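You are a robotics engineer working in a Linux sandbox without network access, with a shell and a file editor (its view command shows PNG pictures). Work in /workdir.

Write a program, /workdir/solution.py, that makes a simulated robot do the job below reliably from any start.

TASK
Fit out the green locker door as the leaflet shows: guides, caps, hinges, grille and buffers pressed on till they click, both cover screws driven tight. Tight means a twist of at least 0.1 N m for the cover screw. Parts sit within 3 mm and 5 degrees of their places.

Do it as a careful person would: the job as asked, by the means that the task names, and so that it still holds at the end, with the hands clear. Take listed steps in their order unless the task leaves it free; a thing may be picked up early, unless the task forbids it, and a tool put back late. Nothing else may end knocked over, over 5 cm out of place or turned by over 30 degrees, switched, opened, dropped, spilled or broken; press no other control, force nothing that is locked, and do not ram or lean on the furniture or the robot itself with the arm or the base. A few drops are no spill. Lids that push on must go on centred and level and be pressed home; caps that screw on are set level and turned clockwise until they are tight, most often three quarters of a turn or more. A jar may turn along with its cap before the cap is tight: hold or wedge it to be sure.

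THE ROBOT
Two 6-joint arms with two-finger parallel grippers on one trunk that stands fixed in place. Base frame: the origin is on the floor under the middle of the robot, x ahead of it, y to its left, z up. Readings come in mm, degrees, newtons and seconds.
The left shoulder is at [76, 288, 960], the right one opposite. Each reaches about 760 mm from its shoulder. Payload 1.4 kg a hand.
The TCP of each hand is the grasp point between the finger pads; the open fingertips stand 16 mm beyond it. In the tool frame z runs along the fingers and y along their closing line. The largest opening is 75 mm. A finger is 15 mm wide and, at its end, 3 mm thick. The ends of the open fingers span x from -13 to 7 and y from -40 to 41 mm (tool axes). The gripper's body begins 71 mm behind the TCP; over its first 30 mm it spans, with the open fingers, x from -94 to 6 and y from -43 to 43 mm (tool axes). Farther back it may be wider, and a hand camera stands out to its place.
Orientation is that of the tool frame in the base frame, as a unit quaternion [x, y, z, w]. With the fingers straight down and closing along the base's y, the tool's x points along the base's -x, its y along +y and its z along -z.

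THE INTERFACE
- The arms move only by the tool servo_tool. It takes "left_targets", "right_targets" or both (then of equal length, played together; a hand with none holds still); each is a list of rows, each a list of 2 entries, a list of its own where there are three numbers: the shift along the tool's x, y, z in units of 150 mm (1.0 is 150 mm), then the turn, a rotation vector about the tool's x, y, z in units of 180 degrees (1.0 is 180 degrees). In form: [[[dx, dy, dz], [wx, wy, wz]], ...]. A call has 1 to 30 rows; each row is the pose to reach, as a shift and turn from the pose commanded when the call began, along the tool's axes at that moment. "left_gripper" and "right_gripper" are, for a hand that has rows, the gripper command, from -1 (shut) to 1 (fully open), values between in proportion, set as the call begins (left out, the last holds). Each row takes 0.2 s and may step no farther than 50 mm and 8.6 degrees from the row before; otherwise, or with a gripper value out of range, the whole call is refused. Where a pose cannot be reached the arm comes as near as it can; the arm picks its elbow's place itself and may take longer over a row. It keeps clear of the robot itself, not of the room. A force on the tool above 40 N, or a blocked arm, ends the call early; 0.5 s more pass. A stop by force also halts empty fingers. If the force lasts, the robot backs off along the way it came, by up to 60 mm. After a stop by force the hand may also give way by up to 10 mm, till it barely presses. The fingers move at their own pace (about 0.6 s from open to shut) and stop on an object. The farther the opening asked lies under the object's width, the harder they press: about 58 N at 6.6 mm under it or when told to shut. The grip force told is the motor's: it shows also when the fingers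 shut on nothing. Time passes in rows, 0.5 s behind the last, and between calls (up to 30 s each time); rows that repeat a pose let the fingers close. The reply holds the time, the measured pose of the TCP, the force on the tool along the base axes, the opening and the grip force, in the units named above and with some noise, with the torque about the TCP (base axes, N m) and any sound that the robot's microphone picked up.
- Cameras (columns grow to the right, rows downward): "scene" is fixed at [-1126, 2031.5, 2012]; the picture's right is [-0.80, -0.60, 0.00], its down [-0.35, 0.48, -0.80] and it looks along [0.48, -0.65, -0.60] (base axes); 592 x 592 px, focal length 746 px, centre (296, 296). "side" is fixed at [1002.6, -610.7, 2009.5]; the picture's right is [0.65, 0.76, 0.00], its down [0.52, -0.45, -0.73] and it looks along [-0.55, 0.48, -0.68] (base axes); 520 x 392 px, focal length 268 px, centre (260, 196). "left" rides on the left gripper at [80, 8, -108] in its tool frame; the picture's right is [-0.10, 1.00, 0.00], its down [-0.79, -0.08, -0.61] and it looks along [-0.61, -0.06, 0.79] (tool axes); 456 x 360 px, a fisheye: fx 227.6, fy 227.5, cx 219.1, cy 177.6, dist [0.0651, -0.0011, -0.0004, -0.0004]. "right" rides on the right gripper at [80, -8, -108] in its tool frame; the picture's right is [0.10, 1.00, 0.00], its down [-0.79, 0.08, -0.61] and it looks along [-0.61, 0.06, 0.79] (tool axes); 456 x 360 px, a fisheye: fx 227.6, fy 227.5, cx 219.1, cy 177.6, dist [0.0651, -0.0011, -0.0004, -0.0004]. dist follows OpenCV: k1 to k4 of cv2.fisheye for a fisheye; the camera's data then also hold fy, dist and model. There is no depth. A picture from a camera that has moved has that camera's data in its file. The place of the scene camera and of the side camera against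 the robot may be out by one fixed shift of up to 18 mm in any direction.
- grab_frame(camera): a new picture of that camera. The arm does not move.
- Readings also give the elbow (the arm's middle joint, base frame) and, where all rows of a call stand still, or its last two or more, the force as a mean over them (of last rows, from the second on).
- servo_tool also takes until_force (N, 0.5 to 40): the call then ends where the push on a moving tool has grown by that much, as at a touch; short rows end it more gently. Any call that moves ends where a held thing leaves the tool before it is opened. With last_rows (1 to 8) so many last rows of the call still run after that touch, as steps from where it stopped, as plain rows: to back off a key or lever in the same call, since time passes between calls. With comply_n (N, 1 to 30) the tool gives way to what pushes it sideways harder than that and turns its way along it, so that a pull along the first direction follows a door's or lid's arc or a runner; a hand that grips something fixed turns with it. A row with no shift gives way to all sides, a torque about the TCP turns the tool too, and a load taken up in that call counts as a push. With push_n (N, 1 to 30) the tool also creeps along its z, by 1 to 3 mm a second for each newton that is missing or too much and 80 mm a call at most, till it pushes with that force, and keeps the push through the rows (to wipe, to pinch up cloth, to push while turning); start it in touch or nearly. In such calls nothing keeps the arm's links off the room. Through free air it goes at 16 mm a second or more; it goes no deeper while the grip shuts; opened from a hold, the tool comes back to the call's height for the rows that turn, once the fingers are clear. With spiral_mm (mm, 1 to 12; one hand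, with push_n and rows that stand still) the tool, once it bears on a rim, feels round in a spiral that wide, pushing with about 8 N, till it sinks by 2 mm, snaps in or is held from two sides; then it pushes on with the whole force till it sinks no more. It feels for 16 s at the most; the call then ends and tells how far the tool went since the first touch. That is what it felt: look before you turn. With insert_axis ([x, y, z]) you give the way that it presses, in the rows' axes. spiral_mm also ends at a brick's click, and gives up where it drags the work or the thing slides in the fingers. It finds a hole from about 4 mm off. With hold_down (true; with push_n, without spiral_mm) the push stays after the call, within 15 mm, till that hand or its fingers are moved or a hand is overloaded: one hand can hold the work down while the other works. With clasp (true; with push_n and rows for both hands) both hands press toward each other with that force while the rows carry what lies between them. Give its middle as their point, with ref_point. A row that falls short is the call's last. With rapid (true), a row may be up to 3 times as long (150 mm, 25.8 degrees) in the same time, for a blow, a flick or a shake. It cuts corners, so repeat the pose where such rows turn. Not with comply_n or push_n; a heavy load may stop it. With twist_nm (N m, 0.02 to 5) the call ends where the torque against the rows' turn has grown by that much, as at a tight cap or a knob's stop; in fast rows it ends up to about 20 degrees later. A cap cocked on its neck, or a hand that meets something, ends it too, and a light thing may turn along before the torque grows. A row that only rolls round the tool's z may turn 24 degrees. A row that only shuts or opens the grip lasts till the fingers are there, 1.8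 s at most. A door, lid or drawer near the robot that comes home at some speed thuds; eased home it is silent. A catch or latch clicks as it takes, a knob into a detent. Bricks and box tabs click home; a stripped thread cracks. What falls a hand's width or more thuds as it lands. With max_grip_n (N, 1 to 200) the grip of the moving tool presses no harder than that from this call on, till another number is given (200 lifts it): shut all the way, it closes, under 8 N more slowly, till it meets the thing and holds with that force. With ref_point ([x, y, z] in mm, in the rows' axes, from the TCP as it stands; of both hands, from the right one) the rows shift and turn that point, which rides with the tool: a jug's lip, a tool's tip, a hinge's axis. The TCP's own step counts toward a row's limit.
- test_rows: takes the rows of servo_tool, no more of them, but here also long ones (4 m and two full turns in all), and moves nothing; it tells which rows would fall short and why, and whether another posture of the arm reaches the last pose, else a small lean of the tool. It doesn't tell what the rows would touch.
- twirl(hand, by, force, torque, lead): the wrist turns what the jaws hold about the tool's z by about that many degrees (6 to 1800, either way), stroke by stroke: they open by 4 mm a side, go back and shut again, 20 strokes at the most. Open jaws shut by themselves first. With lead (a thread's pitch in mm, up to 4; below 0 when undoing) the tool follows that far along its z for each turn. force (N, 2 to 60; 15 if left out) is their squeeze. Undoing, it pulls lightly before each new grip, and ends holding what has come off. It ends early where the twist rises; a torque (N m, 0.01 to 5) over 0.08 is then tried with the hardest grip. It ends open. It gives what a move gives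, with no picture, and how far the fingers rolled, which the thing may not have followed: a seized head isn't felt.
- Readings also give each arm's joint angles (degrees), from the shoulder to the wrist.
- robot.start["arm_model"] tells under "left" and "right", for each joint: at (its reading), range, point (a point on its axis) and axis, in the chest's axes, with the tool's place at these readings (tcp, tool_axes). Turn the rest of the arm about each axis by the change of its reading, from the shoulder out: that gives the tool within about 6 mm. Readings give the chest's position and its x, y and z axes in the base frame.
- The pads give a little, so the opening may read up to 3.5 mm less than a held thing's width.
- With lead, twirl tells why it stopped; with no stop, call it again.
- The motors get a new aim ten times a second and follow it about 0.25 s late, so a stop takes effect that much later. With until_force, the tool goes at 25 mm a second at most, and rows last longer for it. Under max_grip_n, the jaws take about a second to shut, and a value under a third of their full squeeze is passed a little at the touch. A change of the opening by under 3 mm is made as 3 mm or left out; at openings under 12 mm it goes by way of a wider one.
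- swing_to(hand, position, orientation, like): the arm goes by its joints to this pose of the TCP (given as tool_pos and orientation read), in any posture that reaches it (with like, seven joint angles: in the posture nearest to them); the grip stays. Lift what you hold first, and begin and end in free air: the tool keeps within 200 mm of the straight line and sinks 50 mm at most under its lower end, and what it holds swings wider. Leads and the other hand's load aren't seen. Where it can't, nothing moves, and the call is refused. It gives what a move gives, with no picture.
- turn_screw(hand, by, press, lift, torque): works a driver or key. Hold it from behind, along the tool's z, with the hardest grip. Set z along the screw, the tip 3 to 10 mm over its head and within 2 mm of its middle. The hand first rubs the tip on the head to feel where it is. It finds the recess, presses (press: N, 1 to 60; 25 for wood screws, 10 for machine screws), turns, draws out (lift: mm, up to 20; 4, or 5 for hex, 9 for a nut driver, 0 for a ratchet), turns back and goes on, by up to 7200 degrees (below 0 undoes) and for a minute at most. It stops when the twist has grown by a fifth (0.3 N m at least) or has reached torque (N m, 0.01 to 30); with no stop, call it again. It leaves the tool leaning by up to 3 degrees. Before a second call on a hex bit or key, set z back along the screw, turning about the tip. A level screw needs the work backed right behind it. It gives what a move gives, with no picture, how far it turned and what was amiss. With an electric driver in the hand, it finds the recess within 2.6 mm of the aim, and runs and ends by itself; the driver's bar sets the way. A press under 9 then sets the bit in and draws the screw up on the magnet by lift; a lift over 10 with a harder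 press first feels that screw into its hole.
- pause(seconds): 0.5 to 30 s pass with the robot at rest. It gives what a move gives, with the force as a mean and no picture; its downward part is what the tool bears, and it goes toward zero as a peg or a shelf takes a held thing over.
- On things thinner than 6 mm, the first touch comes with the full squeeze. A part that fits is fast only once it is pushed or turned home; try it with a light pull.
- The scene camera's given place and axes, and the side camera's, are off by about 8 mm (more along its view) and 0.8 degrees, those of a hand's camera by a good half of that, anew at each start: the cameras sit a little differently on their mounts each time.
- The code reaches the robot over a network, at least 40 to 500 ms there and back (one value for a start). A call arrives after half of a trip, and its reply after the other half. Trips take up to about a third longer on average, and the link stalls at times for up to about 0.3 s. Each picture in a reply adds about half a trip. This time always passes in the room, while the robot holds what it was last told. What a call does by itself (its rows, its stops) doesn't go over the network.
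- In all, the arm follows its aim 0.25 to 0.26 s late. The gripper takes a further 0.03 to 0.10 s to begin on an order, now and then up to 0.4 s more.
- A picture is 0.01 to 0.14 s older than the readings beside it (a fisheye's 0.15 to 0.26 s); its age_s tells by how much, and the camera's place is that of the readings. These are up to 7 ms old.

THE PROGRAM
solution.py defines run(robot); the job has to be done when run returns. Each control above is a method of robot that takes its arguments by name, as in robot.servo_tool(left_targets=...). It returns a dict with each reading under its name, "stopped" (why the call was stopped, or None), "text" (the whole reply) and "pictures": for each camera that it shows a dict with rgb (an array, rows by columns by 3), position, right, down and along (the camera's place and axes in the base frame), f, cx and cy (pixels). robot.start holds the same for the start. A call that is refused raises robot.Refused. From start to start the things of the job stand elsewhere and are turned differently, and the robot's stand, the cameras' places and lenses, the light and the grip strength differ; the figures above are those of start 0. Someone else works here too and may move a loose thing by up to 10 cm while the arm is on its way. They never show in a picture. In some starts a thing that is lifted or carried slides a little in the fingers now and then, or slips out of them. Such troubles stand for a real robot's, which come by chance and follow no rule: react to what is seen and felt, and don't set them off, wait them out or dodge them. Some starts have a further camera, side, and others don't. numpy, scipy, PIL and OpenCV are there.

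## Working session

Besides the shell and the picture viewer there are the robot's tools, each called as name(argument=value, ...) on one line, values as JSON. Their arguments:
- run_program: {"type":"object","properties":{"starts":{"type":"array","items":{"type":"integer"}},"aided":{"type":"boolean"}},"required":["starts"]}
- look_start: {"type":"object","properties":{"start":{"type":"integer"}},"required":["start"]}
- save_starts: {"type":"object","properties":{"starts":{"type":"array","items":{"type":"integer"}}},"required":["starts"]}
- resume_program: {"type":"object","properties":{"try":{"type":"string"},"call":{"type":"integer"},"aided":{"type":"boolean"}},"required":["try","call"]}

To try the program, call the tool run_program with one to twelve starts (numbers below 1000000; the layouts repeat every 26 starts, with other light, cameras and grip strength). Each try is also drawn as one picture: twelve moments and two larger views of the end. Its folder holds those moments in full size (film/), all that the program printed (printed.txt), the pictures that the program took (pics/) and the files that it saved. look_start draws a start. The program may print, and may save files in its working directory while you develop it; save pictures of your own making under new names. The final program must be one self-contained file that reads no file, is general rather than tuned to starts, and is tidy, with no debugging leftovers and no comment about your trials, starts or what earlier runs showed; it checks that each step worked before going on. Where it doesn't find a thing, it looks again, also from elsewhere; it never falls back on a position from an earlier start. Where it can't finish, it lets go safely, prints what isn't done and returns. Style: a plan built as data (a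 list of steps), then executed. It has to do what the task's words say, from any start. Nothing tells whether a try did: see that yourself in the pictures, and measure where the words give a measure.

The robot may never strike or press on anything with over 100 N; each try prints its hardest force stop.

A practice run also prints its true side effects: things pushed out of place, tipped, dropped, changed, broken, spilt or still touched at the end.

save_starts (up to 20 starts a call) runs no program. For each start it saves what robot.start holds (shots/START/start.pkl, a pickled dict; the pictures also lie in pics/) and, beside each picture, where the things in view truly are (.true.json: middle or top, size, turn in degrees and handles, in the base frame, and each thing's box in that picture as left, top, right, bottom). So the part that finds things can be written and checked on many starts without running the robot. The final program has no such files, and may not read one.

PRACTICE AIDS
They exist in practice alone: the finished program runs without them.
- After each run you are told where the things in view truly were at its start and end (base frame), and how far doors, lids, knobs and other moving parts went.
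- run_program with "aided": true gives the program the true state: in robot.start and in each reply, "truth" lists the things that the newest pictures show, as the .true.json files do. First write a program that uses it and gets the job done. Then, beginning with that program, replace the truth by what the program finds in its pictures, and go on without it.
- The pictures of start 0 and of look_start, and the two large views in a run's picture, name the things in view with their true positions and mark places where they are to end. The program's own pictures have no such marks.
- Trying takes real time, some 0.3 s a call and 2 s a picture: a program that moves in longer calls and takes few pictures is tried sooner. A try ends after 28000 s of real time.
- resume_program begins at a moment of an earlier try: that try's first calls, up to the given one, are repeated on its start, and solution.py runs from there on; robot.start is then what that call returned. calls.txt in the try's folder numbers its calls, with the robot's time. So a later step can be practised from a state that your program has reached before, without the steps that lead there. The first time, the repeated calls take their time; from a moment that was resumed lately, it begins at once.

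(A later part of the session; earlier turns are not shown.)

```bash
cd /workdir; cat src/64_finding.py
```

```text
# ---------------------------------------------------------------- finding parts

LANDMARKS = [(DOOR, np.eye(4)), (BOARD, np.eye(4))]
FURNITURE = LANDMARKS + [(TABLE_TOP, np.eye(4))]
WORKTOP = (-330, -640), (330, 640)
# A tone is the log of red over green, of blue over green and of brightness.
# Each paint has a mean tone, a spread, and a rate at which it gets warmer in the shade.
PAINTS = {name: np.array(numbers, np.float32) for name, numbers in {
    "wood": (0.15, -0.19, -0.08, 0.03, 0.04, 0.25, 0.05), "brown": (0.19, -0.19, -0.4, 0.055, 0.06, 0.45, 0.05),
    "green": (-0.23, -0.145, -0.05, 0.04, 0.04, 0.4, 0.08), "table": (0.0, 0.0, 0.0, 0.022, 0.028, 0.27, 0.02),
    "pin": (-0.21, -0.11, -0.1, 0.08, 0.06, 0.35, 0.05), "paper": (0.03, -0.05, 0.3, 0.035, 0.045, 0.4, 0.05),
    "steel": (-0.005, 0.025, 0.28, 0.025, 0.035, 0.38, 0.06), "white": (0.025, -0.015, 0.35, 0.02, 0.03, 0.4, 0.12),
    "brass": (0.1, -0.52, -0.1, 0.09, 0.1, 0.42, 0.36), "cream": (0.055, -0.16, 0.22, 0.025, 0.04, 0.42, 0.2),
    "slate": (0.025, 0.02, -0.75, 0.055, 0.07, 0.36, 0.1), "rubber": (0.05, -0.02, -1.2, 0.065, 0.085, 0.38, 0.1),
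    "red": (0.98, -0.1, -0.75, 0.12, 0.07, 0.42, 0.1), "amber": (0.5, -0.72, -0.55, 0.09, 0.2, 0.25, 0.3),
    "black": (0.07, -0.12, -0.7, 0.08, 0.14, 0.5, 0.05), "shade": (0.06, -0.08, -0.55, 0.08, 0.1, 0.55, 0.05),
    "print": (-0.02, -0.05, 0.0, 0.09, 0.07, 0.45, 0.0), "hand": (0.03, -0.04, -1.0, 0.06, 0.07, 0.35, 0.0),
    "void": (0.0, 0.0, 0.0, 0.1, 0.1, 0.6, 0.0)}.items()}
SURE, ANYTHING, SLACK, ROUGH = 2.0, 1.5, 0.9, 0.05
LOGS = np.log(np.arange(256, dtype=np.float32) + 12)


class Ground(Relief):
    """What loose parts can lie on: the furniture and the parts that are fitted."""

    def __init__(self, fitted=()):
        super().__init__(FURNITURE + list(fitted), *WORKTOP, TABLE - 1)
        self.plateaus = copy.copy(self)
        self.plateaus.heights = cv2.morphologyEx(np.maximum(self.heights, TABLE), cv2.MORPH_OPEN, np.ones((25, 25)))

    def level(self, spots):
        """The height around these spots, but for pins, rims and walls."""
        return self.plateaus.at(spots)

    def laid(self, kind, pose, spot):
        """The pose shifted so that the part lies with its centre over the spot."""
        pose = shifted(pose, (spot - carry(pose, kind.centre)) * (1, 1, 0))
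        return shifted(pose, -Z * self.clearance(carry(pose, kind.filling)))

    def rested(self, kind, pose):
        """The pose to which a part would sink and tip."""
        leans = np.mgrid[-4:5, -4:5, 0:1].reshape(3, -1).T
        centre = carry(pose, kind.centre)
        for step, rounds in ((0.9, 6), (0.2, 1)):
            turns = Rotation.from_rotvec(leans * step, degrees=True).as_matrix()
            for _ in range(rounds):
                sinks = self.clearance((carry(pose, kind.filling) - centre) @ turns.swapaxes(1, 2) + centre)
                lean = leans[np.argmax(sinks - 1e-4 * np.abs(leans).sum(1))]
                pose = nudged(pose, np.r_[0, 0, 0, lean * step], centre)
                if np.abs(lean).max() < 4:
                    break
        return self.laid(kind, pose, centre)


GROUND = Ground()


def likelihood(tones, paint):
    """The log of how likely these tones are for a paint."""
    red, blue, light = np.moveaxis(tones - paint[..., :3], -1, 0)
    red_spread, blue_spread, light_spread, warming = np.moveaxis(paint[..., 3:], -1, 0)
    grain = np.clip(1 - 0.9 * light, 0.85, 2.2)
    hue = ((red + 0.4 * warming * light) / red_spread) ** 2 + ((blue - warming * light) / blue_spread) ** 2
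    return (-3.5 * np.log1p((hue / grain ** 2 + (light / light_spread) ** 2) / 4)
            - np.log(red_spread * blue_spread * light_spread * grain))


def widened(mask, size):
    return cv2.dilate(mask.astype(np.uint8), np.ones((size, size))) > 0


class Evidence:
    """What a view says about things that lie there besides the known bodies."""

    def __init__(self, view, bodies, ground=GROUND):
        self.view, self.bodies, self.ground = view, list(bodies), ground
        logs = cv2.LUT(view.rgb, LOGS)
        self.tones = np.dstack([logs[..., 0] - logs[..., 1], logs[..., 2] - logs[..., 1], logs.mean(-1)])
        self.known, self.heights, self.trust = np.zeros((3, *view.blind.shape), np.float32)
        drawing = view.draw(self.bodies, None, 1, 1)
        paints = np.array(drawing.paints)
        tops = [drawing.inner((paints == name)[drawing.label]) & ~view.blind for name in ("wood", "green", "table")]
        tinted = np.concatenate([self.tones[top] - PAINTS[name][:3] for top, name in zip(tops, ("wood", "green"))])
        if len(tinted) > 2000:
            view.arm.cast = np.median(tinted, 0)
        self.tones -= view.arm.cast
        self.expect(drawing, np.ones(view.blind.shape, bool))
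        for top, name, level, tight in zip(tops, ("wood", "green", "table"), (0, FLOOR, TABLE),
                                           ((0.03, 0.035, 0.08), (0.03, 0.03, 0.08), (0.02, 0.025, 0.045))):
            flat = top & (np.abs(self.heights - level) < 0.1) & (self.trust == 1)
            bare = self.open_ground(flat) if name == "table" else flat
            lighter = (self.tones - self.smooth(bare, PAINTS[name][:3], PAINTS[name][3:6]))[flat]
            shaded = np.maximum(self.known[flat] - np.where(lighter[:, 2] > 0, 2.5, 1), ANYTHING)
            self.known[flat] = np.maximum(likelihood(lighter, np.r_[0, 0, 0, tight, 0]), shaded)

    def expect(self, drawing, mask):
        """Take what a drawing shows at these pixels as known."""
        area, label = drawing.area, drawing.inner(drawing.label)
        names, paint = np.unique(drawing.paints, return_inverse=True)
        known, square = np.full(label.shape, ANYTHING, np.float32), np.ones((3, 3))
        for index in np.unique(paint[label]):
            mine = widened(paint[label] == index, 3)
            known[mine] = np.maximum(known[mine], likelihood(self.tones[area][mine], PAINTS[names[index]]))
        edges = cv2.morphologyEx(drawing.group[label].astype(np.float32), cv2.MORPH_GRADIENT, square) > 0
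        trust = np.where(edges, 0.5, 1) * ~self.view.blind[area] * (label > 0)
        heights = self.view.camera[2, 3] + drawing.inner(np.tensordot(self.view.camera[2, :3], drawing.rays, 1) / drawing.nearness)
        for old, new in ((self.known, known), (self.trust, trust), (self.heights, heights)):
            old[area][mask] = new[mask]

    def add(self, body):
        drawing = self.view.draw([body] + self.bodies, self.view.window(*body, 3), 1, 1)
        mine = widened(drawing.inner(drawing.owner[drawing.label] == 0), 3)
        self.expect(drawing, mine)
        self.trust[drawing.area][mine] *= 0.3
        self.bodies.append(body)

    def open_ground(self, flat):
        """The wide stretches of a flat top that no sharp edge fences off."""
        slope = np.hypot(*np.gradient(cv2.GaussianBlur(self.tones[..., 2], (0, 0), 1.2)))
        calm = cv2.erode((flat & (slope < 0.02)).astype(np.uint8), np.ones((3, 3)))
        _, patch, sizes, _ = cv2.connectedComponentsWithStats(calm, connectivity=4)
        return (calm > 0) & (sizes[patch, cv2.CC_STAT_AREA] > 0.3 * sizes[1:, cv2.CC_STAT_AREA].max(initial=0))

    def smooth(self, flat, mean, spread):
        """The tone of a flat top around each pixel, with its soft shadows but without what lies on it."""
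        tones, flat = self.tones[1::4, 1::4], flat[1::4, 1::4]
        local = np.broadcast_to(mean, tones.shape)
        for width, share in ((10, 1), (5, 0.6), (2.5, 0.4), (1.5, 0.25)):
            weight = flat * np.exp(-0.5 * (((tones - local) / (spread * (1, 1, share))) ** 2).sum(-1))
            sums = cv2.GaussianBlur(np.dstack([(tones - local) * weight[..., None], weight]).astype(np.float32), (0, 0), width)
            local = local + sums[..., :3] / (sums[..., 3:] + 0.03)
        return cv2.resize(local, self.tones.shape[1::-1])

    def odds(self, paint, top):
        """For each pixel, the odds that this paint shows there on something no higher than the top."""
        odds = np.clip(likelihood(self.tones, PAINTS[paint]) - self.known, -SURE, SURE) * self.trust
        odds[(odds < 0) & (self.heights > top + 8)] *= 0.3
        return odds

    def colours(self, body, paint):
        """How much better the colours are explained with this body, the pixels that it takes, and how dark its holes are."""
        drawing = self.view.draw([body] + self.bodies, self.view.window(*body, 5), 1, 1)
        label = drawing.inner(drawing.label)
        mine = drawing.owner[label] == 0
        tones, trust, known = (values[drawing.area] for values in (self.tones, self.trust, self.known))
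        inside = np.tanh((likelihood(tones[mine], np.array([PAINTS[name] for name in drawing.paints])[label[mine]]) - known[mine]) / (2 * SURE))
        ring = widened(mine, 9) & ~widened(mine, 3)
        around = np.tanh((likelihood(tones[ring], PAINTS[paint]) - known[ring]) / (2 * SURE))
        pits = mine & (np.array(drawing.paints) == "black")[label] & (trust > 0)
        rims = mine & widened(pits, 5) & ~pits
        depth = np.tanh((tones[rims, 2].mean() - tones[pits, 2].mean() - 0.17) / 0.15) if rims.any() else 0
        return inside @ trust[mine] - np.maximum(around - 0.2, 0) @ trust[ring], trust[mine].sum(), depth * min(pits.sum(), 40) ** 0.5

    def edges(self, body):
        """How much better the edges are explained with this body, and the tiles that its edges cross."""
        window = self.view.window(*body, 2)
        drawing, empty = self.view.draw([body] + self.bodies, window), self.view.draw(self.bodies, window)
        crossed = drawing.by_tile(sum(drawing.inner(border) for border in drawing.borders([0])))
        chosen = np.nonzero((crossed > 0) & (drawing.by_tile(self.view.blind[drawing.area]) < 0.5))
        if not len(chosen[0]):
            return 0.0, 0
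        image = cv2.LUT(self.view.rgb, 60 * LOGS)
        return (empty.misfit(image, chosen) - drawing.misfit(image, chosen)).sum(), len(chosen[0])


def paint_plans(evidence, paints, grid):
    """For each paint, how well the views agree on it just above each cell of the ground."""
    best = -np.inf
    for height in (4, 14):
        level, total = np.dstack([grid[..., :2], evidence[0].ground.level(grid) + height]), 0
        for each in evidence:
            total += each.view.plan(np.dstack([~each.view.blind * np.float32(1)] + [each.odds(paint, height) for paint in paints]), level)
        best = np.maximum(best, total[..., 1:] / (total[..., :1] + 4))
    return dict(zip(paints, np.moveaxis(np.maximum(best, -0.2), -1, 0)))


def likely_spots(kind, plan, grid, count):
    """The peaks of a paint's plan, at the size of this kind of part."""
    width, spots = np.median(kind.model.high - kind.model.low), []
    plan = cv2.GaussianBlur(plan, (0, 0), np.clip(width / 4, 2.5, 10) / (grid[1, 0, 0] - grid[0, 0, 0]))
    while len(spots) < count and plan.max() > 0.02:
        spots.append(grid[np.unravel_index(plan.argmax(), plan.shape)])
        plan[np.linalg.norm(grid - spots[-1], axis=-1) < np.clip(kind.model.radius * 0.9, 18, 45)] = 0
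    return spots


def best_views(evidence, points, count):
    """The views that show the points largest, from different sides if they can."""
    middle, chosen = points.mean(0), []
    worth = {each: each.view.sees(points).mean() / np.linalg.norm(each.view.camera[:3, 3] - middle) ** 2 for each in evidence}
    while len(chosen) < count and max(worth.values()) > 0:
        chosen.append(max(worth, key=worth.get))
        for each in worth:
            apart = angle_between(each.view.camera[:3, 3] - middle, chosen[-1].view.camera[:3, 3] - middle)
            worth[each] *= (each is not chosen[-1]) * min(1, 0.4 + apart / 40)
    return chosen


def outlines(kind, evidence, poses, spot, reach):
    """For each pose, the shift within reach at which the part's outline best covers its paint, and how well."""
    cell, level = kind.cell, evidence[0].ground.level(spot)
    half, slide = int((kind.model.radius * 1.15 + 25) / cell), int(reach / cell)
    grid = level_grid(spot - (half + slide) * cell, spot + (half + slide + 0.5) * cell, cell, level)
    plans = np.dstack([each.view.plan(each.odds(kind.paint, level), grid) for each in evidence])
    plans = np.maximum(plans, plans / 2).astype(np.float32)
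    worth = np.array([SURE * each.view.plan(each.trust, grid[half:, half:][:2 * slide + 2, :2 * slide + 2]).mean() + 0.1 for each in evidence])
    eyes = np.array([each.view.camera[:3, 3] for each in evidence], np.float32)[:, None]
    found = []
    for pose in poses:
        points = carry(pose, kind.filling).astype(np.float32)
        cast = eyes[..., :2] + (points[:, :2] - eyes[..., :2]) * (eyes[..., 2:] - level) / np.maximum(eyes[..., 2:] - points[:, 2:], 20)
        cells = np.clip((cast - spot[:2]) / cell + half + 0.5, 0, 2 * half).astype(int)
        low, high = cells.min((0, 1)), cells.max((0, 1)) + 1
        outline = np.zeros((*(high - low), len(eyes)), np.float32)
        outline[cells[..., 0] - low[0], cells[..., 1] - low[1], np.arange(len(eyes))[:, None]] = 1
        scores = cv2.matchTemplate(plans[low[0]:high[0] + 2 * slide, low[1]:high[1] + 2 * slide], outline, cv2.TM_CCORR)
        shift = (np.array(np.unravel_index(scores.argmax(), scores.shape)) - slide) * cell
        found.append((scores.max(), shifted(pose, (*shift, 0)), scores.max() / (outline.sum((0, 1)) @ worth)))
    return sorted(found, key=first, reverse=True)


def rough_poses(kind, evidence, spot, count):
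    """The most promising poses of a part near a spot."""
    radius, ground = kind.model.radius, evidence[0].ground
    step, rests = np.degrees(2.6 * kind.cell / radius), kind.rests[:1 if radius > 70 else None]
    poses = [ground.laid(kind, pose, spot) for rest, _ in rests for pose in kind.headings(rest, step * 1.5)]
    found = outlines(kind, evidence, poses, spot, max(14, radius * 0.9))
    log("      rough", kind.name, spot, "%.2f" % found[0][2])  #DBG
    if found[0][2] < ROUGH:
        return []
    spot = carry(found[0][1], kind.centre) * (1, 1, 0)
    poses = [pose for rest, _ in kind.rests for pose in kind.headings(rest, step)]
    if radius > 40:
        axis = np.argmax(kind.model.high - kind.model.low)
        poses = [pose for pose in poses if any(abs(pose[:3, axis] @ other[:3, axis]) > np.cos(np.radians(2 * step)) for _, other, _ in found[:6])]
    around = np.array([X, Y, -X, -Y])
    heights = ground.level(spot + around * radius * 0.8)
    slope = (heights > heights.min() + 4) @ around
    if slope.any() and kind.tumbles:
        leans = (20, 40) if radius < 30 else (np.degrees(6 / radius), np.degrees(13 / radius))
        poses += [frame(turn=np.cross(unit(slope), Z) * lean) @ pose for lean in leans for pose in poses]
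    chosen = []
    for _, pose, _ in outlines(kind, evidence, [ground.laid(kind, pose, spot) for pose in poses], spot, 10):
        if len(chosen) < count and all(np.linalg.norm(kind.apart(pose, other)[3:]) > 35 for other in chosen):
            chosen.append(pose)
    return chosen


def judged(kind, pose, evidence):
    """The part at this pose, with how much of the views it explains and how well."""
    colours, pixels, holes = np.sum([each.colours((kind.model, pose), kind.paint) for each in evidence], 0)
    edges, tiles = np.sum([each.edges((kind.model, pose)) for each in evidence], 0)
    sharpness = edges / (tiles + 2)
    mirrors_green = kind.paint == "steel" and (np.abs(carry(pose, kind.centre)) < DOOR.high + 10)[:2].all()
    merit = min(2 * colours / (pixels + 20) + SLACK + 0.35 * mirrors_green, sharpness)
    part = Part(kind, pose, colours / 30 + edges + holes, merit, sharpness)
    part.info = "%d/%.2f/%.2f" % (part.score, 2 * colours / (pixels + 20), edges / (tiles + 2))  #DBG
    return part


def refined(kind, pose, evidence, scales, level=False, freedom=1.0):
    """The part near this pose that fits the views; a level one only slides and turns about the upright."""
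    turn = min(12, 300 / kind.model.radius)
    prior = np.array([6, 6, 4, turn, turn, turn]) * freedom * ((1, 1, 0.1 / freedom, 0.01, 0.01, 1) if level else 1)
    others = {each.view: each.bodies for each in evidence}
    part = judged(kind, fit_body(kind.model, pose, list(others), others.get, prior, scales), evidence)
    part.level = level
    return part


def settled(part, evidence):
    """The part in the nearest pose in which it would lie still, if the views allow that."""
    other = part
    for _ in range(2):
        other = refined(part.kind, evidence[0].ground.rested(part.kind, other.pose), evidence, (1,), True)
    return other if other.score > 0.87 * part.score else part


def ranked(parts):
    return sorted(parts, key=lambda part: -part.score)


def find_near(kind, evidence, spot):
    """The best account of a part of this kind near the spot, or None."""
    radius = kind.model.radius
    around = np.array([X, Y, -X, -Y, 0 * Z]) * min(radius, 80) * 0.6
    evidence = best_views(evidence, spot + around + evidence[0].ground.level(spot) * Z, 4)
    if not evidence:
        return None
    parts = ranked(refined(kind, pose, evidence, (2, 2, 1)) for pose in rough_poses(kind, evidence, spot, 6 if radius < 45 else 3))
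    if not parts or parts[0].merit < 0.3:
        return None
    parts = ranked(refined(kind, part.pose, evidence, (2, 1, 1)) for part in parts[:2])
    still = settled(parts[0], evidence)
    best = ranked([parts[0], still])[0]
    parts = ranked([best] + [refined(kind, pose, evidence, (2, 1, 1)) for pose in kind.twins(best.pose)])
    parts.insert(0, still if parts[0] is best else settled(parts[0], evidence))
    log("   ", kind.name, parts[0].centre.round(), parts[0].level, *["%s t%d" % (p.info, angle_between(p.pose[:3, 2], Z)) for p in parts])  #DBG
    return parts[0]


def overlap(a, b):
    """The share of the smaller of two parts that lies within the other."""
    small, large = sorted((a, b), key=lambda part: part.kind.model.radius)
    return np.mean(large.kind.model.distance(carry(inverse(large.pose) @ small.pose, small.kind.filling[::5])) < 1)


def find_leaflet(evidence):
    """The leaflet: roughly from what hides the table, then from its white margin."""
    kind, grid = KINDS["leaflet"], level_grid((BOARD.high[0] + 24, -600), (330, 600), 6, TABLE)
    plan = sum(each.view.plan(np.clip(7.5 - each.known, -SURE, SURE) * each.trust, grid) for each in evidence)
    plan /= sum(each.view.plan(each.trust, grid) for each in evidence) + 1
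    pose = best_rectangle(plan, grid, (0, -215), (120, 215), range(-20, 21, 2))[1]
    views = [each.view for each in best_views(evidence, carry(pose, kind.filling[::50]), 6)]
    slope = unit((145, 0, 261))
    edge = np.array([4 * Z + y * Y for y in range(-200, 201, 25)] + [4 * Z + up * slope + side * 210 * Y for side in BOTH for up in range(10, 130, 15)])
    inward = np.where(edge[:, 2:] > 4, -np.sign(edge[:, 1:2]) * Y, slope)
    for reach, cell, inset in ((10, 8, 7), (4, 2.5, 4)):
        steps = np.mgrid[-reach:reach + 1, -reach:reach + 1, -5:6].reshape(3, -1).T * (cell, cell, cell / 7)
        poses = np.array([nudged(pose, np.r_[x, y, 0, 0, 0, turn]) for x, y, turn in steps])
        contrast = 0
        for view in views:
            light = np.where(view.blind, np.nan, np.log(view.rgb.sum(-1) + 30))
            inside, outside = (map_coordinates(light, view.project(carry(poses, edge + side * inset * inward)).T[::-1], order=0, cval=np.nan) for side in BOTH)
            contrast += np.nansum(np.clip(inside - outside, -0.2, 0.2), 0)
        pose = poses[contrast.argmax()]
    return Part(kind, pose)


def find_parts(evidence, names, closer, low=WORKTOP[0], high=WORKTOP[1], plain=0.9):
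    """Yields as many of the named parts as the views show, the plainest first. Each one becomes known to the evidence.

    closer(spot) gives more evidence on a doubtful find."""
    found, tried, names, grid = [], [], list(names), level_grid(low, high, 3, 0)
    ground = evidence[0].ground
    taken = Relief(evidence[0].bodies, *WORKTOP, TABLE - 1)

    def account(kind, spot):
        for other, place, part in tried:
            if other is kind and np.linalg.norm(place - spot) < 8:
                return part
        tried.append([kind, spot, find_near(kind, evidence, spot)])
        return tried[-1][2]

    def believed(part):
        rivals = [account(kind, part.centre * (1, 1, 0)) for kind in map(KINDS.get, sorted(set(names)))
                  if kind.bulk > part.kind.bulk and likelihood(PAINTS[part.kind.paint][:3], PAINTS[kind.paint]) > 3]
        part = ranked([part] + [rival for rival in rivals if rival and rival.merit > 0.9 and overlap(rival, part) > 0.3])[0]
        if part.merit > 1.25 or not part.kind.tumbles:
            return part
        more = closer(part.centre)
        evidence.extend(more)
        better = find_near(part.kind, evidence, part.centre * (1, 1, 0)) if more else part
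        for entry in tried:
            entry[2] = better if entry[2] is part else entry[2]
        return better if better and better.plainness > plain else None

    for count, least in ((2, 1.4), (5, 1.25), (6, 0.9), (10, 0.5), (25, 0.5)):
        plans = paint_plans(evidence, sorted({KINDS[name].paint for name in names}), grid) if names else {}
        for kind in sorted((KINDS[name] for name in names), key=lambda kind: -kind.bulk):
            if kind.name not in names or (count < 6 and kind.model.radius < 13 and len(set(names)) > 1):
                continue
            free = (ground.at(grid) >= TABLE) & ~widened(taken.at(grid) > ground.at(grid), 3)
            offers = []
            for spot in likely_spots(kind, plans[kind.paint] * free, grid, count):
                part = account(kind, spot)
                if part and part.merit > least and all(overlap(part, other) < 0.15 for other in found):
                    offers.append(part)
                    if part.merit > 1.4:
                        break
            part = next(filter(None, map(believed, sorted(offers, key=lambda part: -part.merit)[:3])), None)
            if part:
                found.append(part)
                names.remove(part.kind.name)
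                tried = [each for each in tried if np.linalg.norm((each[1] - part.centre)[:2]) > part.kind.model.radius + 20]
                log("found", part.kind.name, part.centre.round(), part.info, part.level)  #DBG
                taken.add(*part.body)
                for each in evidence:
                    each.add(part.body)
                yield part
```

```bash
cd /workdir; cat src/70_survey.py
```

```text
# ---------------------------------------------------------------- the bench

# Poses of the left hand, mirrored for the right: place, heading, lean, opening.
# The first views are given in the robot's frame, the others in the kit's.
FIRST_VIEWS = [((440, 130, 970), -20, 30, 75), ((430, -20, 950), -60, 28, 45), ((500, 30, 940), -30, 38, 75),
               ((520, 250, 980), -10, 35, 75), ((350, -100, 990), -55, 25, 75)]
DOOR_VIEWS = [((-130, 0, 110), -85, 15, 30), ((-70, 120, 100), 25, 20, 50),
              ((-120, 130, 90), -40, -10, 10), ((-10, 90, 80), -80, 35, 75), ((60, 70, 90), -15, 35, 75)]
BOARD_VIEWS = [((60, 250, 110), 0, 30, 75), ((50, 420, 110), 5, 30, 75), ((-30, 400, 130), 0, 8, 75),
               ((-30, 250, 130), -5, 8, 75), ((-170, 90, 130), -15, 0, 75), ((-175, 250, 130), -5, 0, 75),
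               ((-175, 400, 130), 0, 0, 75)]
IN_SIGHT = np.array([(5, 0, 45), (45, 0, 40), (5, 0, 90), (60, 0, 80), (10, 0, 150), (90, 0, 130), (10, 0, 230)])
DETOURS = [np.array([0, -lift, lift * tuck, 0, 0, 0]) for lift in range(0, 44, 4) for tuck in (0, 0.5)]


@dataclass
class Load:
    """A part in a hand: its pose in the tool's frame, the doubt about that, and the width between the pads."""
    part: Part
    pose: np.ndarray
    doubt: np.ndarray
    width: float
    hold: int | None = None


class Bench:
    """Both arms, what they have seen of the kit, and how they get about over it."""

    def __init__(self, robot):
        self.robot = robot
        self.arms = [Arm(robot, hand) for hand in HANDS]
        self.parts, self.ground = [], GROUND

    def bodies(self, *without):
        """The parts that lie or sit somewhere."""
        without += tuple(arm.load.part for arm in self.arms if arm.load)
        return [part.body for part in self.parts if part not in without]

    def headroom(self, arm, room, tools, *gaps):
        """How far a hand and its load could sink from these poses."""
        points = [finger_points(np.r_[TIP_POINTS, SHANK_POINTS], *gaps), BODY_POINTS]
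        if arm.load:
            points.append(carry(arm.load.pose, arm.load.part.kind.skin))
        return room.loose.clearance(carry(tools, np.concatenate(points)))

    def overhead(self, arm, room, pose, *gaps):
        """The pose raised till the hand is well clear, as far as the arm reaches."""
        poses = np.array([shifted(pose, rise * Z) for rise in range(0, 84, 4)])
        wanted = np.ceil((14 - self.headroom(arm, room, pose, *gaps)) / 4)
        return poses[int(np.clip(wanted, 0, max(0, np.cumprod(arm.reach(poses)[1] > 0.3).sum() - 1)))]

    def cross(self, arm, room, joints, opening=None, **options):
        """Rise, and swing to these joint readings on a way that clears the room."""
        gaps = arm.gap, arm.gap if opening is None else opening
        above = self.overhead(arm, room, arm.pose, *gaps)
        if above[2, 3] > arm.pose[2, 3] + 1:
            arm.glide(above, 70, still=0)
        best = []
        for detour in DETOURS:
            stops = np.clip([arm.joints + detour, joints + detour], JOINT_LOW, JOINT_HIGH)
            way = np.concatenate([np.linspace(arm.joints, stops[0], 4), np.linspace(*stops, 24), np.linspace(stops[1], joints, 4)])
            tools = np.array([arm.predict(each, 0)[0] for each in way])
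            spare = self.headroom(arm, room, tools, *gaps)
            needed = np.min([spare[k] - 4 + 0.2 * np.linalg.norm(tools[:, :3, 3] - tools[k, :3, 3], axis=1) for k in (0, -1)], 0)
            best.append((min(0, (spare - np.minimum(needed, 30)).min()), stops if detour.any() else []))
            if best[-1][0] == 0:
                break
        log("   way", len(best), "%.0f" % max(best, key=first)[0])  #DBG
        arm.swing(*max(best, key=first)[1], joints, opening=opening, **options)

    def park(self, arm):
        if not arm.parked:
            self.cross(arm, Room(self.bodies()), solve(arm.hand, frame((200, SIDE[arm.hand] * 450, 980), leaning(0, -5)))[0])
            arm.parked = True

    def travel(self, arm, pose, opening=None):
        """Bring a hand down to a pose and to rest there, with the other one out of its way."""
        self.park(self.arms[arm is self.arms[0]])
        room, step = Room(self.bodies()), offset(pose, arm.pose)
        if np.linalg.norm(step[:2]) > 8 or np.linalg.norm(step[3:]) > 5:
            above = self.overhead(arm, room, pose, arm.gap, arm.gap if opening is None else opening)
            if above[2, 3] < pose[2, 3] + 1:
                return self.cross(arm, room, arm.joints_for(pose), opening, still=3)
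            self.cross(arm, room, arm.joints_for(above), opening)
        arm.glide(pose, opening=opening, still=3)

    def snap(self, arm):
        reply = self.robot.grab_frame(camera=arm.hand)
        return View(arm, reply["pictures"][arm.hand])

    def locate(self, view, scales=(4, 4, 2, 2, 1, 1)):
        """Find where the hand truly is from its newest view, and let the arm learn from it."""
        arm, guess = view.arm, view.pose
        held = [(arm.load.part.kind.model, guess @ arm.load.pose)] if arm.load else []
        information, agreement = fit_view(view, LANDMARKS, self.bodies() + held, arm.uncertainty() * 1.5, scales)
        arm.learn(view.pose, information)
        log("   look", offset(view.pose, guess), "ok %.2f" % agreement)  #DBG
        return view

    def look(self, arm):
        return self.locate(self.snap(arm))

    def evidence(self, view, *without):
        return Evidence(view, FURNITURE + self.bodies(*without), self.ground)

    def viewpoint(self, arm, place, heading, lean):
        """The nearest pose to this one, mirrored for a right hand, that the arm reaches with ease."""
        pose = frame(np.multiply(place, (1, SIDE[arm.hand], 1)), leaning(SIDE[arm.hand] * heading, lean))
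        outward = unit(arm.outward(pose[:3, 3]))
        poses = [nudged(pose, np.r_[-outward * 3 * k, np.cross(outward, Z) * k]) for k in range(-6, 50)]
        margins = arm.reach(np.array(poses))[1]
        return poses[np.argmin(np.abs(np.arange(-6, 50)) + 100 * np.maximum(5 - margins, 0))]

    def find_door(self, arm):
        """Find the kit from above, and from there a first guess at the arm's errors."""
        side, views, kit = SIDE[arm.hand], [], None
        for place, heading, lean, opening in FIRST_VIEWS:
            if kit is None:
                arm.swing(solve(arm.hand, frame(np.multiply(place, (1, side, 1)), leaning(side * heading, lean)))[0],
                          opening=opening, still=3)
                views.append(self.snap(arm))
                if len(views) >= 3:
                    fit_mount(arm, views)
                    kit = find_kit(views)
        if kit is None:
            raise Trouble("the door is not in sight")
        arm.base = inverse(kit)
        for view in views * 2:
            arm.forget(view.joints)
            arm.joints, arm.slack, arm.residue = view.joints, view.slack, np.zeros(6)
            view.pose = arm.pose
            self.locate(view, (8, 8, 8, 8, 4, 4, 4, 2, 2, 1, 1))
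        return views

    def survey(self):
        """Let each arm learn its errors over the door and look over its side of the board, then find the parts."""
        self.parts, views = [], []
        for arm, other in (self.arms, self.arms[::-1]):
            self.park(other)
            mine = self.find_door(arm)
            for *pose, opening in DOOR_VIEWS + BOARD_VIEWS:
                arm.swing(arm.joints_for(self.viewpoint(arm, *pose)), opening=opening, still=3)
                mine.append(self.snap(arm))
                if len(mine) == 6:
                    fit_mount(arm, mine)
                self.locate(mine[-1], (8, 8, 4, 4, 4, 2, 2, 1, 1))
            views += mine
        evidence = [self.evidence(view) for view in views]
        self.parts.append(find_leaflet(evidence))
        for each in evidence:
            each.add(self.parts[0].body)
        self.find(evidence, ["screwdriver"] + [step.name for step in PLAN if step.action == "fit"])

    def find(self, evidence, names, *area, **options):
        """Add the named parts that the evidence shows to the known ones, with a close look at the doubtful ones."""
        looked, found = [], []

        def closer(spot):
            views = [each.view for each in evidence
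                     if np.linalg.norm(each.view.camera[:3, 3] - spot) < 190 and each.view.sees(spot[None])[0]]
            known = len(views)
            if all(np.linalg.norm(spot - other) > 25 for other in looked):
                looked.append(spot)
                for _ in range(max(1, 2 - known)):
                    views += self.look_at(spot, views)
            return [self.evidence(view) for view in views[known:]]

        for part in find_parts(evidence, names, closer, *area, **options):
            self.parts.append(part)
            found.append(part)
        return found

    def look_at(self, spot, earlier, nearest=0):
        """A view of a spot, as close and steep as can be, and from another side than the earlier views."""
        room, offers = Room(self.bodies()), []
        turns = np.array([frame(turn=leaning(heading, lean)) for heading in range(-150, 151, 15) for lean in range(-24, 50, 8)])
        tools = np.concatenate([frame(spot) @ turns @ frame(-point) for point in IN_SIGHT if point[2] >= nearest])
        for arm in self.arms:
            eyes = (tools @ arm.mount)[:, :3, 3] - spot
            worth = np.sqrt(np.maximum(unit(eyes)[:, 2], 0)) / np.linalg.norm(eyes, axis=1) * (1.0 if arm.parked else 1.2)
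            for view in earlier:
                worth *= np.minimum(1, 0.3 + np.linalg.norm(eyes + spot - view.camera[:3, 3], axis=1) / 160)
            worth *= (reach_cost(arm, tools) < 0.5) & (self.headroom(arm, room, tools, WIDEST) > 20)
            offers.append((worth.max(), arm, tools[worth.argmax()]))
        worth, arm, tool = max(offers, key=first)
        if worth <= 0:
            return []
        self.travel(arm, tool, WIDEST)
        return [self.look(arm)]

    def sweeps(self, spot):
        """Ever wider looks for a thing that was last at this spot, if anywhere: new views, the area that they cover,
        and how plainly the thing has to show."""
        if spot is not None:
            spot, views = np.r_[np.clip(spot[:2], *WORKTOP), FLOOR], []
            for _ in range(3):
                views += self.look_at(spot, views)
            yield views, spot[:2] - 130, spot[:2] + 130, 0.9
            yield [view for side in (X, Y, -X, -Y) for view in self.look_at(spot + 85 * side, [], 80)], spot[:2] - 190, spot[:2] + 190, 0.85
        for shift, turn, plain in (((20, -60, -15), 25, 0.8), ((-10, 50, -15), -25, 0.6)):
            views = []
            for arm in self.arms:
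                for place, heading, lean, _ in DOOR_VIEWS[-2:] + BOARD_VIEWS:
                    self.travel(arm, self.viewpoint(arm, np.add(place, shift), heading + turn, lean), WIDEST)
                    views.append(self.look(arm))
            yield views, *WORKTOP, plain

    def search(self, name, lost=None):
        """Find a loose part anew, first around the place where it was lost."""
        self.parts, evidence = [part for part in self.parts if part is not lost], []
        self.ground = Ground(part.body for part in self.parts if part.fitted)
        for views, low, high, plain in self.sweeps(lost and lost.centre):
            evidence = evidence[-12:] + [self.evidence(view) for view in views]
            found = evidence and self.find(evidence, [name], low, high, plain=plain)
            if lost and evidence and not found:
                stayed = refined(lost.kind, lost.pose, best_views(evidence, lost.centre[None], 4), (4, 2, 2, 1, 1))
                found = [stayed] if stayed.plainness > plain - 0.15 else []
                self.parts += found
            if found:
                found[0].seen_close = True
                return found[0]
        raise Trouble(f"a {name} is nowhere to be seen")
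```

```bash
cd /workdir; cat src/74_handling.py src/80_plan.py src/99_debug.py
```

```text
# ---------------------------------------------------------------- handling parts

HOVER = 28.0
STUCK = 10.5
SLIDE = np.diag([5, 0.8, 5, 3, 15, 3.0]) ** 2


def upward(tool):
    """The way up that keeps the pads in their planes."""
    return unit(Z - tool[:3, 1] * tool[2, 1])


def squeezed(kind, pose, width):
    """The pose of a part in the tool's frame once the pads, this far apart, have squared it."""
    lines = [(angle_between(line, Y), line, carry(pose @ turn, centre))
             for centre, axis, across, *_ in kind.pinches if abs(across - width) < 2
             for turn in kind.symmetry for line in np.outer(BOTH, (pose @ turn)[:3, :3] @ axis)]
    angle, line, centre = min(lines, key=first, default=(90, None, None))
    return nudged(pose, np.r_[0, -centre[1], 0, rotvec(turn_onto(line, Y))], centre) if angle < 50 else pose


class Handler(Bench):
    """Takes parts up, carries them and lays them down."""

    attempt = None

    def vantage(self, arm, room, part, tool):
        """A pose over the tool's from which the camera has a clear view of a part, and not too flat a one."""
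        heights = HOVER + np.array([0, 15, 35, 60])
        poses = np.array([shifted(tool, height * upward(tool)) for height in heights])
        points = carry(part.pose, part.kind.skin[::4])[:, None]
        rays = (poses @ arm.mount)[:, None, None, :3, 3] - points
        clear = (room.exact.clearance(points + rays * np.linspace(0.02, 1, 50)[:, None]) > -1).mean(1)
        steep = np.minimum(unit(rays)[..., 2].mean((1, 2)) / 0.4, 1)
        return poses[np.argmax(clear * steep - heights / 300 - (arm.reach(poses)[1] < 0.5))]

    def recheck(self, arm, part):
        """Look at a part from where the hand is, and make sure that it lies as it was thought to.

        A look along a long part tells little about its place in that direction."""
        evidence = [self.evidence(self.look(arm), part)]
        seen = refined(part.kind, part.pose, evidence, (2, 2, 1, 1), part.level, 0.3)
        twins = [] if part.seen_close else [refined(part.kind, pose, evidence, (2, 1, 1), False, 0.3) for pose in part.kind.twins(seen.pose)]
        part.sure = (seen.sharpness > 0.5 and within(part.kind.apart(seen.pose, part.pose), 4, 8)
                     and all(twin.score < 1.05 * seen.score for twin in twins))
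        log("  recheck", part.sure, seen.info, part.kind.apart(seen.pose, part.pose), *[twin.info for twin in twins])  #DBG
        show(self, evidence[0].view, seen, "re")  #DBG
        if not part.sure:
            raise Mishap(f"the {part.kind.name} does not lie as it did")
        along = part.pose[:3, 1] * bool(len(part.kind.eyes))
        part.pose = shifted(seen.pose, 0.75 * along * (along @ (part.centre - seen.centre)))

    def take(self, arm, part, tool, width, hold=None):
        """Come down on a part, shut the fingers on it and lift it. Without a planned hold, any width will do."""
        room, grip, up = Room(self.bodies(part)), inverse(part.pose) @ tool, upward(tool)
        opening, self.attempt = width + 6 if hold is None else room.opening(tool, width), tool
        self.travel(arm, self.vantage(arm, room, part, tool), opening)
        self.recheck(arm, part)
        tool = part.pose @ grip
        arm.glide(shifted(tool, 7 * up), 40)
        if arm.ease_to(tool, up=up) > 3:
            raise Mishap(f"the hand touched something above the {part.kind.name}")
        if arm.force[2] > TOUCH or room.for_tips(tool, width, reliefs=[room.exact])[0] < 1.5:
            arm.push(1.5, 4)
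        part.sure = False
        arm.wait(4, opening=0)
        if arm.gap < 2.5:
            self.withdraw(arm, opening)
            raise Mishap(f"the fingers missed the {part.kind.name}")
        miss, axes = inverse(tool) @ arm.pose, arm.pose[:3, :3]
        doubt = np.diag([0, 0, 0, 1.5, 3, 1.5]) ** 2
        doubt[:3, :3] = axes.T @ np.diag([1.3, 1.3, 0.6]) ** 2 @ axes * np.outer((1, 0.4, 1), (1, 0.4, 1))
        arm.load = Load(part, inverse(grip @ frame(miss[:3, 3] * (1, 0, 1), rotvec(miss) * Y)), doubt, arm.gap + part.kind.give, hold)
        if hold is None or abs(arm.load.width - width) > 2:
            arm.load.pose, arm.load.doubt, arm.load.hold = squeezed(part.kind, arm.load.pose, arm.load.width), 6 * doubt, None
        part.sure, part.fitted, part.host, self.attempt, arm.clicked = True, False, None, None, False
        arm.glide(shifted(arm.pose, HOVER * Z), 40, still=0)
        if arm.force[2] < -STUCK:
            self.attempt, part.sure = tool, False
            self.withdraw(arm, opening)
            raise Mishap(f"the {part.kind.name} does not come free")

    def shove(self, arm, part, tool, stroke, wipes):
        """Come down beside a part and push it along, or wipe over it where there is no room beside it."""
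        self.attempt, before = tool, part.centre
        self.travel(arm, self.vantage(arm, Room(self.bodies(part)), part, tool), 0)
        self.recheck(arm, part)
        tool, part.sure = shifted(tool, (part.centre - before) * (1, 1, 0)), False
        arm.glide(shifted(tool, 7 * Z), 40)
        arm.ease_to(tool)
        if wipes:
            arm.push(2, 5)
            arm.wipe(shifted(arm.pose, stroke))
        else:
            arm.glide(shifted(arm.pose, stroke), 20)
        part.pose = shifted(part.pose, stroke - 5 * unit(stroke))
        arm.rise(HOVER * Z - 4 * unit(stroke))

    def withdraw(self, arm, opening):
        arm.wait(3, opening=opening)
        arm.load = None
        arm.rise(HOVER * upward(arm.pose))

    def release(self, arm):
        arm.load.part.pose, arm.load.part.fitted = arm.pose @ arm.load.pose, arm.clicked
        self.withdraw(arm, Room(self.bodies()).opening(arm.pose, arm.load.width))

    def find_load(self, view):
        """Find how the part sits in the fingers; it may have slid. False if the picture does not show that."""
        load, evidence = view.arm.load, self.evidence(view)
        kind, guess = load.part.kind, view.pose @ load.pose
        spread = lever(carry(guess, kind.model.middle) - carry(view.pose, 7 * Z), view.pose[:3, :3])

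        def fitted(pose, doubt, scales):
            return judged(kind, fit_body(kind.model, pose, [view], lambda _: evidence.bodies, spread @ doubt @ spread.T, scales), [evidence])

        steady, slid = fitted(guess, load.doubt, (2, 2, 1, 1)), fitted(guess, SLIDE, (8, 4, 4, 2, 2, 1, 1))
        if kind.faint:
            swung = [nudged(guess, np.r_[0, 0, 0, swing * view.pose[:3, 1]], carry(guess, kind.pinches[0].centre)) for swing in (-36, -18, 18, 36)]
            slid = ranked([slid] + [fitted(pose, SLIDE / 4, (2, 2, 1, 1)) for pose in swung])[0]
        plainer = slid.score > steady.score and slid.sharpness > steady.sharpness + 0.4
        best = slid if plainer or slid.score > 1.15 * steady.score + (2 if kind.faint else 3) else steady
        log("  inhand", best is slid, steady.info, offset(steady.pose, guess), slid.info, offset(slid.pose, guess))  #DBG
        show(self, view, best, "in")  #DBG
        if best.sharpness > 0.3:
            load.pose = inverse(view.pose) @ best.pose
        return best.sharpness > 0.3

    def reachable(self, arm, room, pose):
        """This pose if the hand can bring its load there as it holds it now, or else for a screw one that leans a little, or None."""
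        closing, width = (pose @ inverse(arm.load.pose))[:3, 1], arm.load.width
        for lean in (0, 3, -3, 6, -6, 9, -9) if arm.load.part.kind.faint else (0,):
            aim = nudged(pose, np.r_[0, 0, 0, lean * closing])
            tool = aim @ inverse(arm.load.pose)
            log("  reachable %d %.1f %.1f %.1f" % (lean, arm.reach(tool)[1], room.for_tips(tool, width, reliefs=[room.close])[0], room.for_rest(tool, width)))  #DBG
            if arm.reach(tool)[1] > -0.5 and room.for_tips(tool, width, reliefs=[room.close])[0] > -2 and room.for_rest(tool, width) > -1:
                return aim
        return None

    def hover(self, arm, room, pose, height):
        """Hold the load this high over a pose and look at both. Gives the view and the pose to aim at.

        The route is dropped if the load sits badly for it."""
        self.travel(arm, shifted(pose, height * Z) @ inverse(arm.load.pose))
        self.check_grip(arm)
        view = self.look(arm)
        aim = self.reachable(arm, room, pose) if self.find_load(view) or arm.load.part.kind.faint else None
        if aim is None and arm.load.hold is not None:
            arm.load.hold, self.attempt = None, pose @ inverse(arm.load.pose)
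            raise Mishap(f"the {arm.load.part.kind.name} sits badly in the fingers")
        return view, pose if aim is None else aim

    def check_grip(self, arm):
        if arm.gap < 1.5:
            part, part.pose, part.sure = arm.load.part, arm.pose @ arm.load.pose, False
            arm.load = None
            raise Mishap(f"the {part.kind.name} slipped out")

    def lay_down(self, arm, room, pose):
        """Leave the load on the ground at about this pose."""
        part = arm.load.part
        self.hover(arm, room, pose, 12 - min(0, room.exact.clearance(carry(pose, part.kind.skin))))
        tool = pose @ inverse(arm.load.pose)
        sink = min(room.exact.clearance(carry(pose, part.kind.skin)), room.for_tips(tool, arm.load.width, reliefs=[room.exact])[0])
        arm.glide(shifted(tool, (5 - sink) * Z), 30)
        arm.ease_to(shifted(tool, (-0.7 - sink) * Z))
        self.release(arm)
        part.pose, part.level = GROUND.rested(part.kind, part.pose), True

    def back_off(self):
        """After a mishap, note what has been lost and rise from whatever was touched."""
        for arm in self.arms:
            with contextlib.suppress(Mishap):
                if not arm.parked:
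                    if arm.load:
                        arm.wait(3)
                        self.check_grip(arm)
                    if arm.load and arm.clicked:
                        self.release(arm)
                    arm.rise(offset(self.overhead(arm, Room(self.bodies()), arm.pose, arm.gap), arm.pose)[:3])

    def persist(self, action, *arguments):
        """Do something, and begin it again after a mishap."""
        for _ in range(3):
            try:
                return action(*arguments)
            except Mishap as mishap:
                log("  MISHAP", mishap)  #DBG
                self.back_off()
        return action(*arguments)

    @contextlib.contextmanager
    def pinching(self, arm, width, opening):
        """Shut the fingers on a fixed thing of about this width, and open them again whatever happens."""
        try:
            arm.wait(3, opening=0)
            if abs(arm.gap + 0.8 - width) > 3:
                raise Mishap("the fingers did not meet what they were shut on")
            yield
        finally:
            arm.wait(3, opening=opening)


# ---------------------------------------------------------------- the job

@dataclass(frozen=True)
class Step:
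    """A part goes to a place on the door, perhaps into a frame or onto another part.

    It is pushed with some force, and may be set down with a lean where the arms are short."""
    name: str
    place: tuple = ()
    heading: float = 0
    push: float = 6
    clicks: bool = False
    lean: float = 0
    framed: bool = False
    on: str | None = None
    action: str = "fit"

    @property
    def seat(self):
        return frame(np.add(self.place, FLOOR * Z), self.heading * Z)

    @property
    def pressed_in_hand(self):
        return self.clicks and self.name not in PRESS_POINTS

    def goals(self):
        """The poses in which the part may be let go, each with a cost."""
        corners, goals = KINDS[self.name].model.corners, [(self.seat, 0)]
        for lean in np.arange(4, self.lean + 1, 4):
            pose = self.seat @ frame(turn=-lean * Y)
            goals.append((shifted(pose, (FLOOR - carry(pose, corners)[:, 2].min()) * Z), 0.2 + lean * 0.04))
        return goals


PLAN = [
    Step("far parts", action="gather"),
    Step("lock case", (LOCK, 0, 0)),
    Step("follower", (LOCK, 0, 0)),
    Step("barrel", (LOCK, 22, 0)),
    Step("dead bolt", (LOCK, -26, 4.2)),
    Step("rod guide", (LOCK - 15, 135, 0), push=20, clicks=True),
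    Step("rod guide", (LOCK + 15, -135, 0), push=20, clicks=True),
    Step("latch rod", (LOCK - 15, 0, 14), on="follower"),
    Step("latch rod", (LOCK + 15, 0, 14), heading=180, on="follower"),
    Step("follower", action="square"),
    Step("lock cover", (LOCK, 0, 0.6)),
    Step("cover screw", (LOCK, 68, 25.6), push=3),
    Step("cover screw", (LOCK, -68, 25.6), push=3),
    Step("cover screw", (LOCK, 68, 25.6), action="drive"),
    Step("cover screw", (LOCK, -68, 25.6), action="drive"),
    Step("grille", (76, 0, 0), push=22, clicks=True, lean=40, framed=True),
    Step("hinge", (75.7, 108, 0), push=20, clicks=True),
    Step("hinge", (75.7, -108, 0), push=20, clicks=True),
    Step("stiffener", (22, 0, 0), lean=16),
    Step("push cap", (22, 141.8, 2), push=18, clicks=True),
    Step("push cap", (22, -141.8, 2), push=18, clicks=True),
    Step("buffer", (-92, 103, 0), push=18, clicks=True),
    Step("buffer", (-92, -103, 0), push=18, clicks=True),
]


def run(robot):
    fitter, left = Fitter(robot), list(PLAN)
    try:
        fitter.persist(fitter.survey)
        while left:
            fitter.persist(getattr(fitter, left[0].action), left[0])
            left.pop(0)
    except Trouble as trouble:
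        print(f"Stopped: {trouble}. Not done:", ", ".join(f"{step.action} {step.name}" for step in left))
    fitter.finish()
import sys; sys.path.insert(0, '/workdir/dev')  #DBG
from dbg import trace, log, show, describe  #DBG
```

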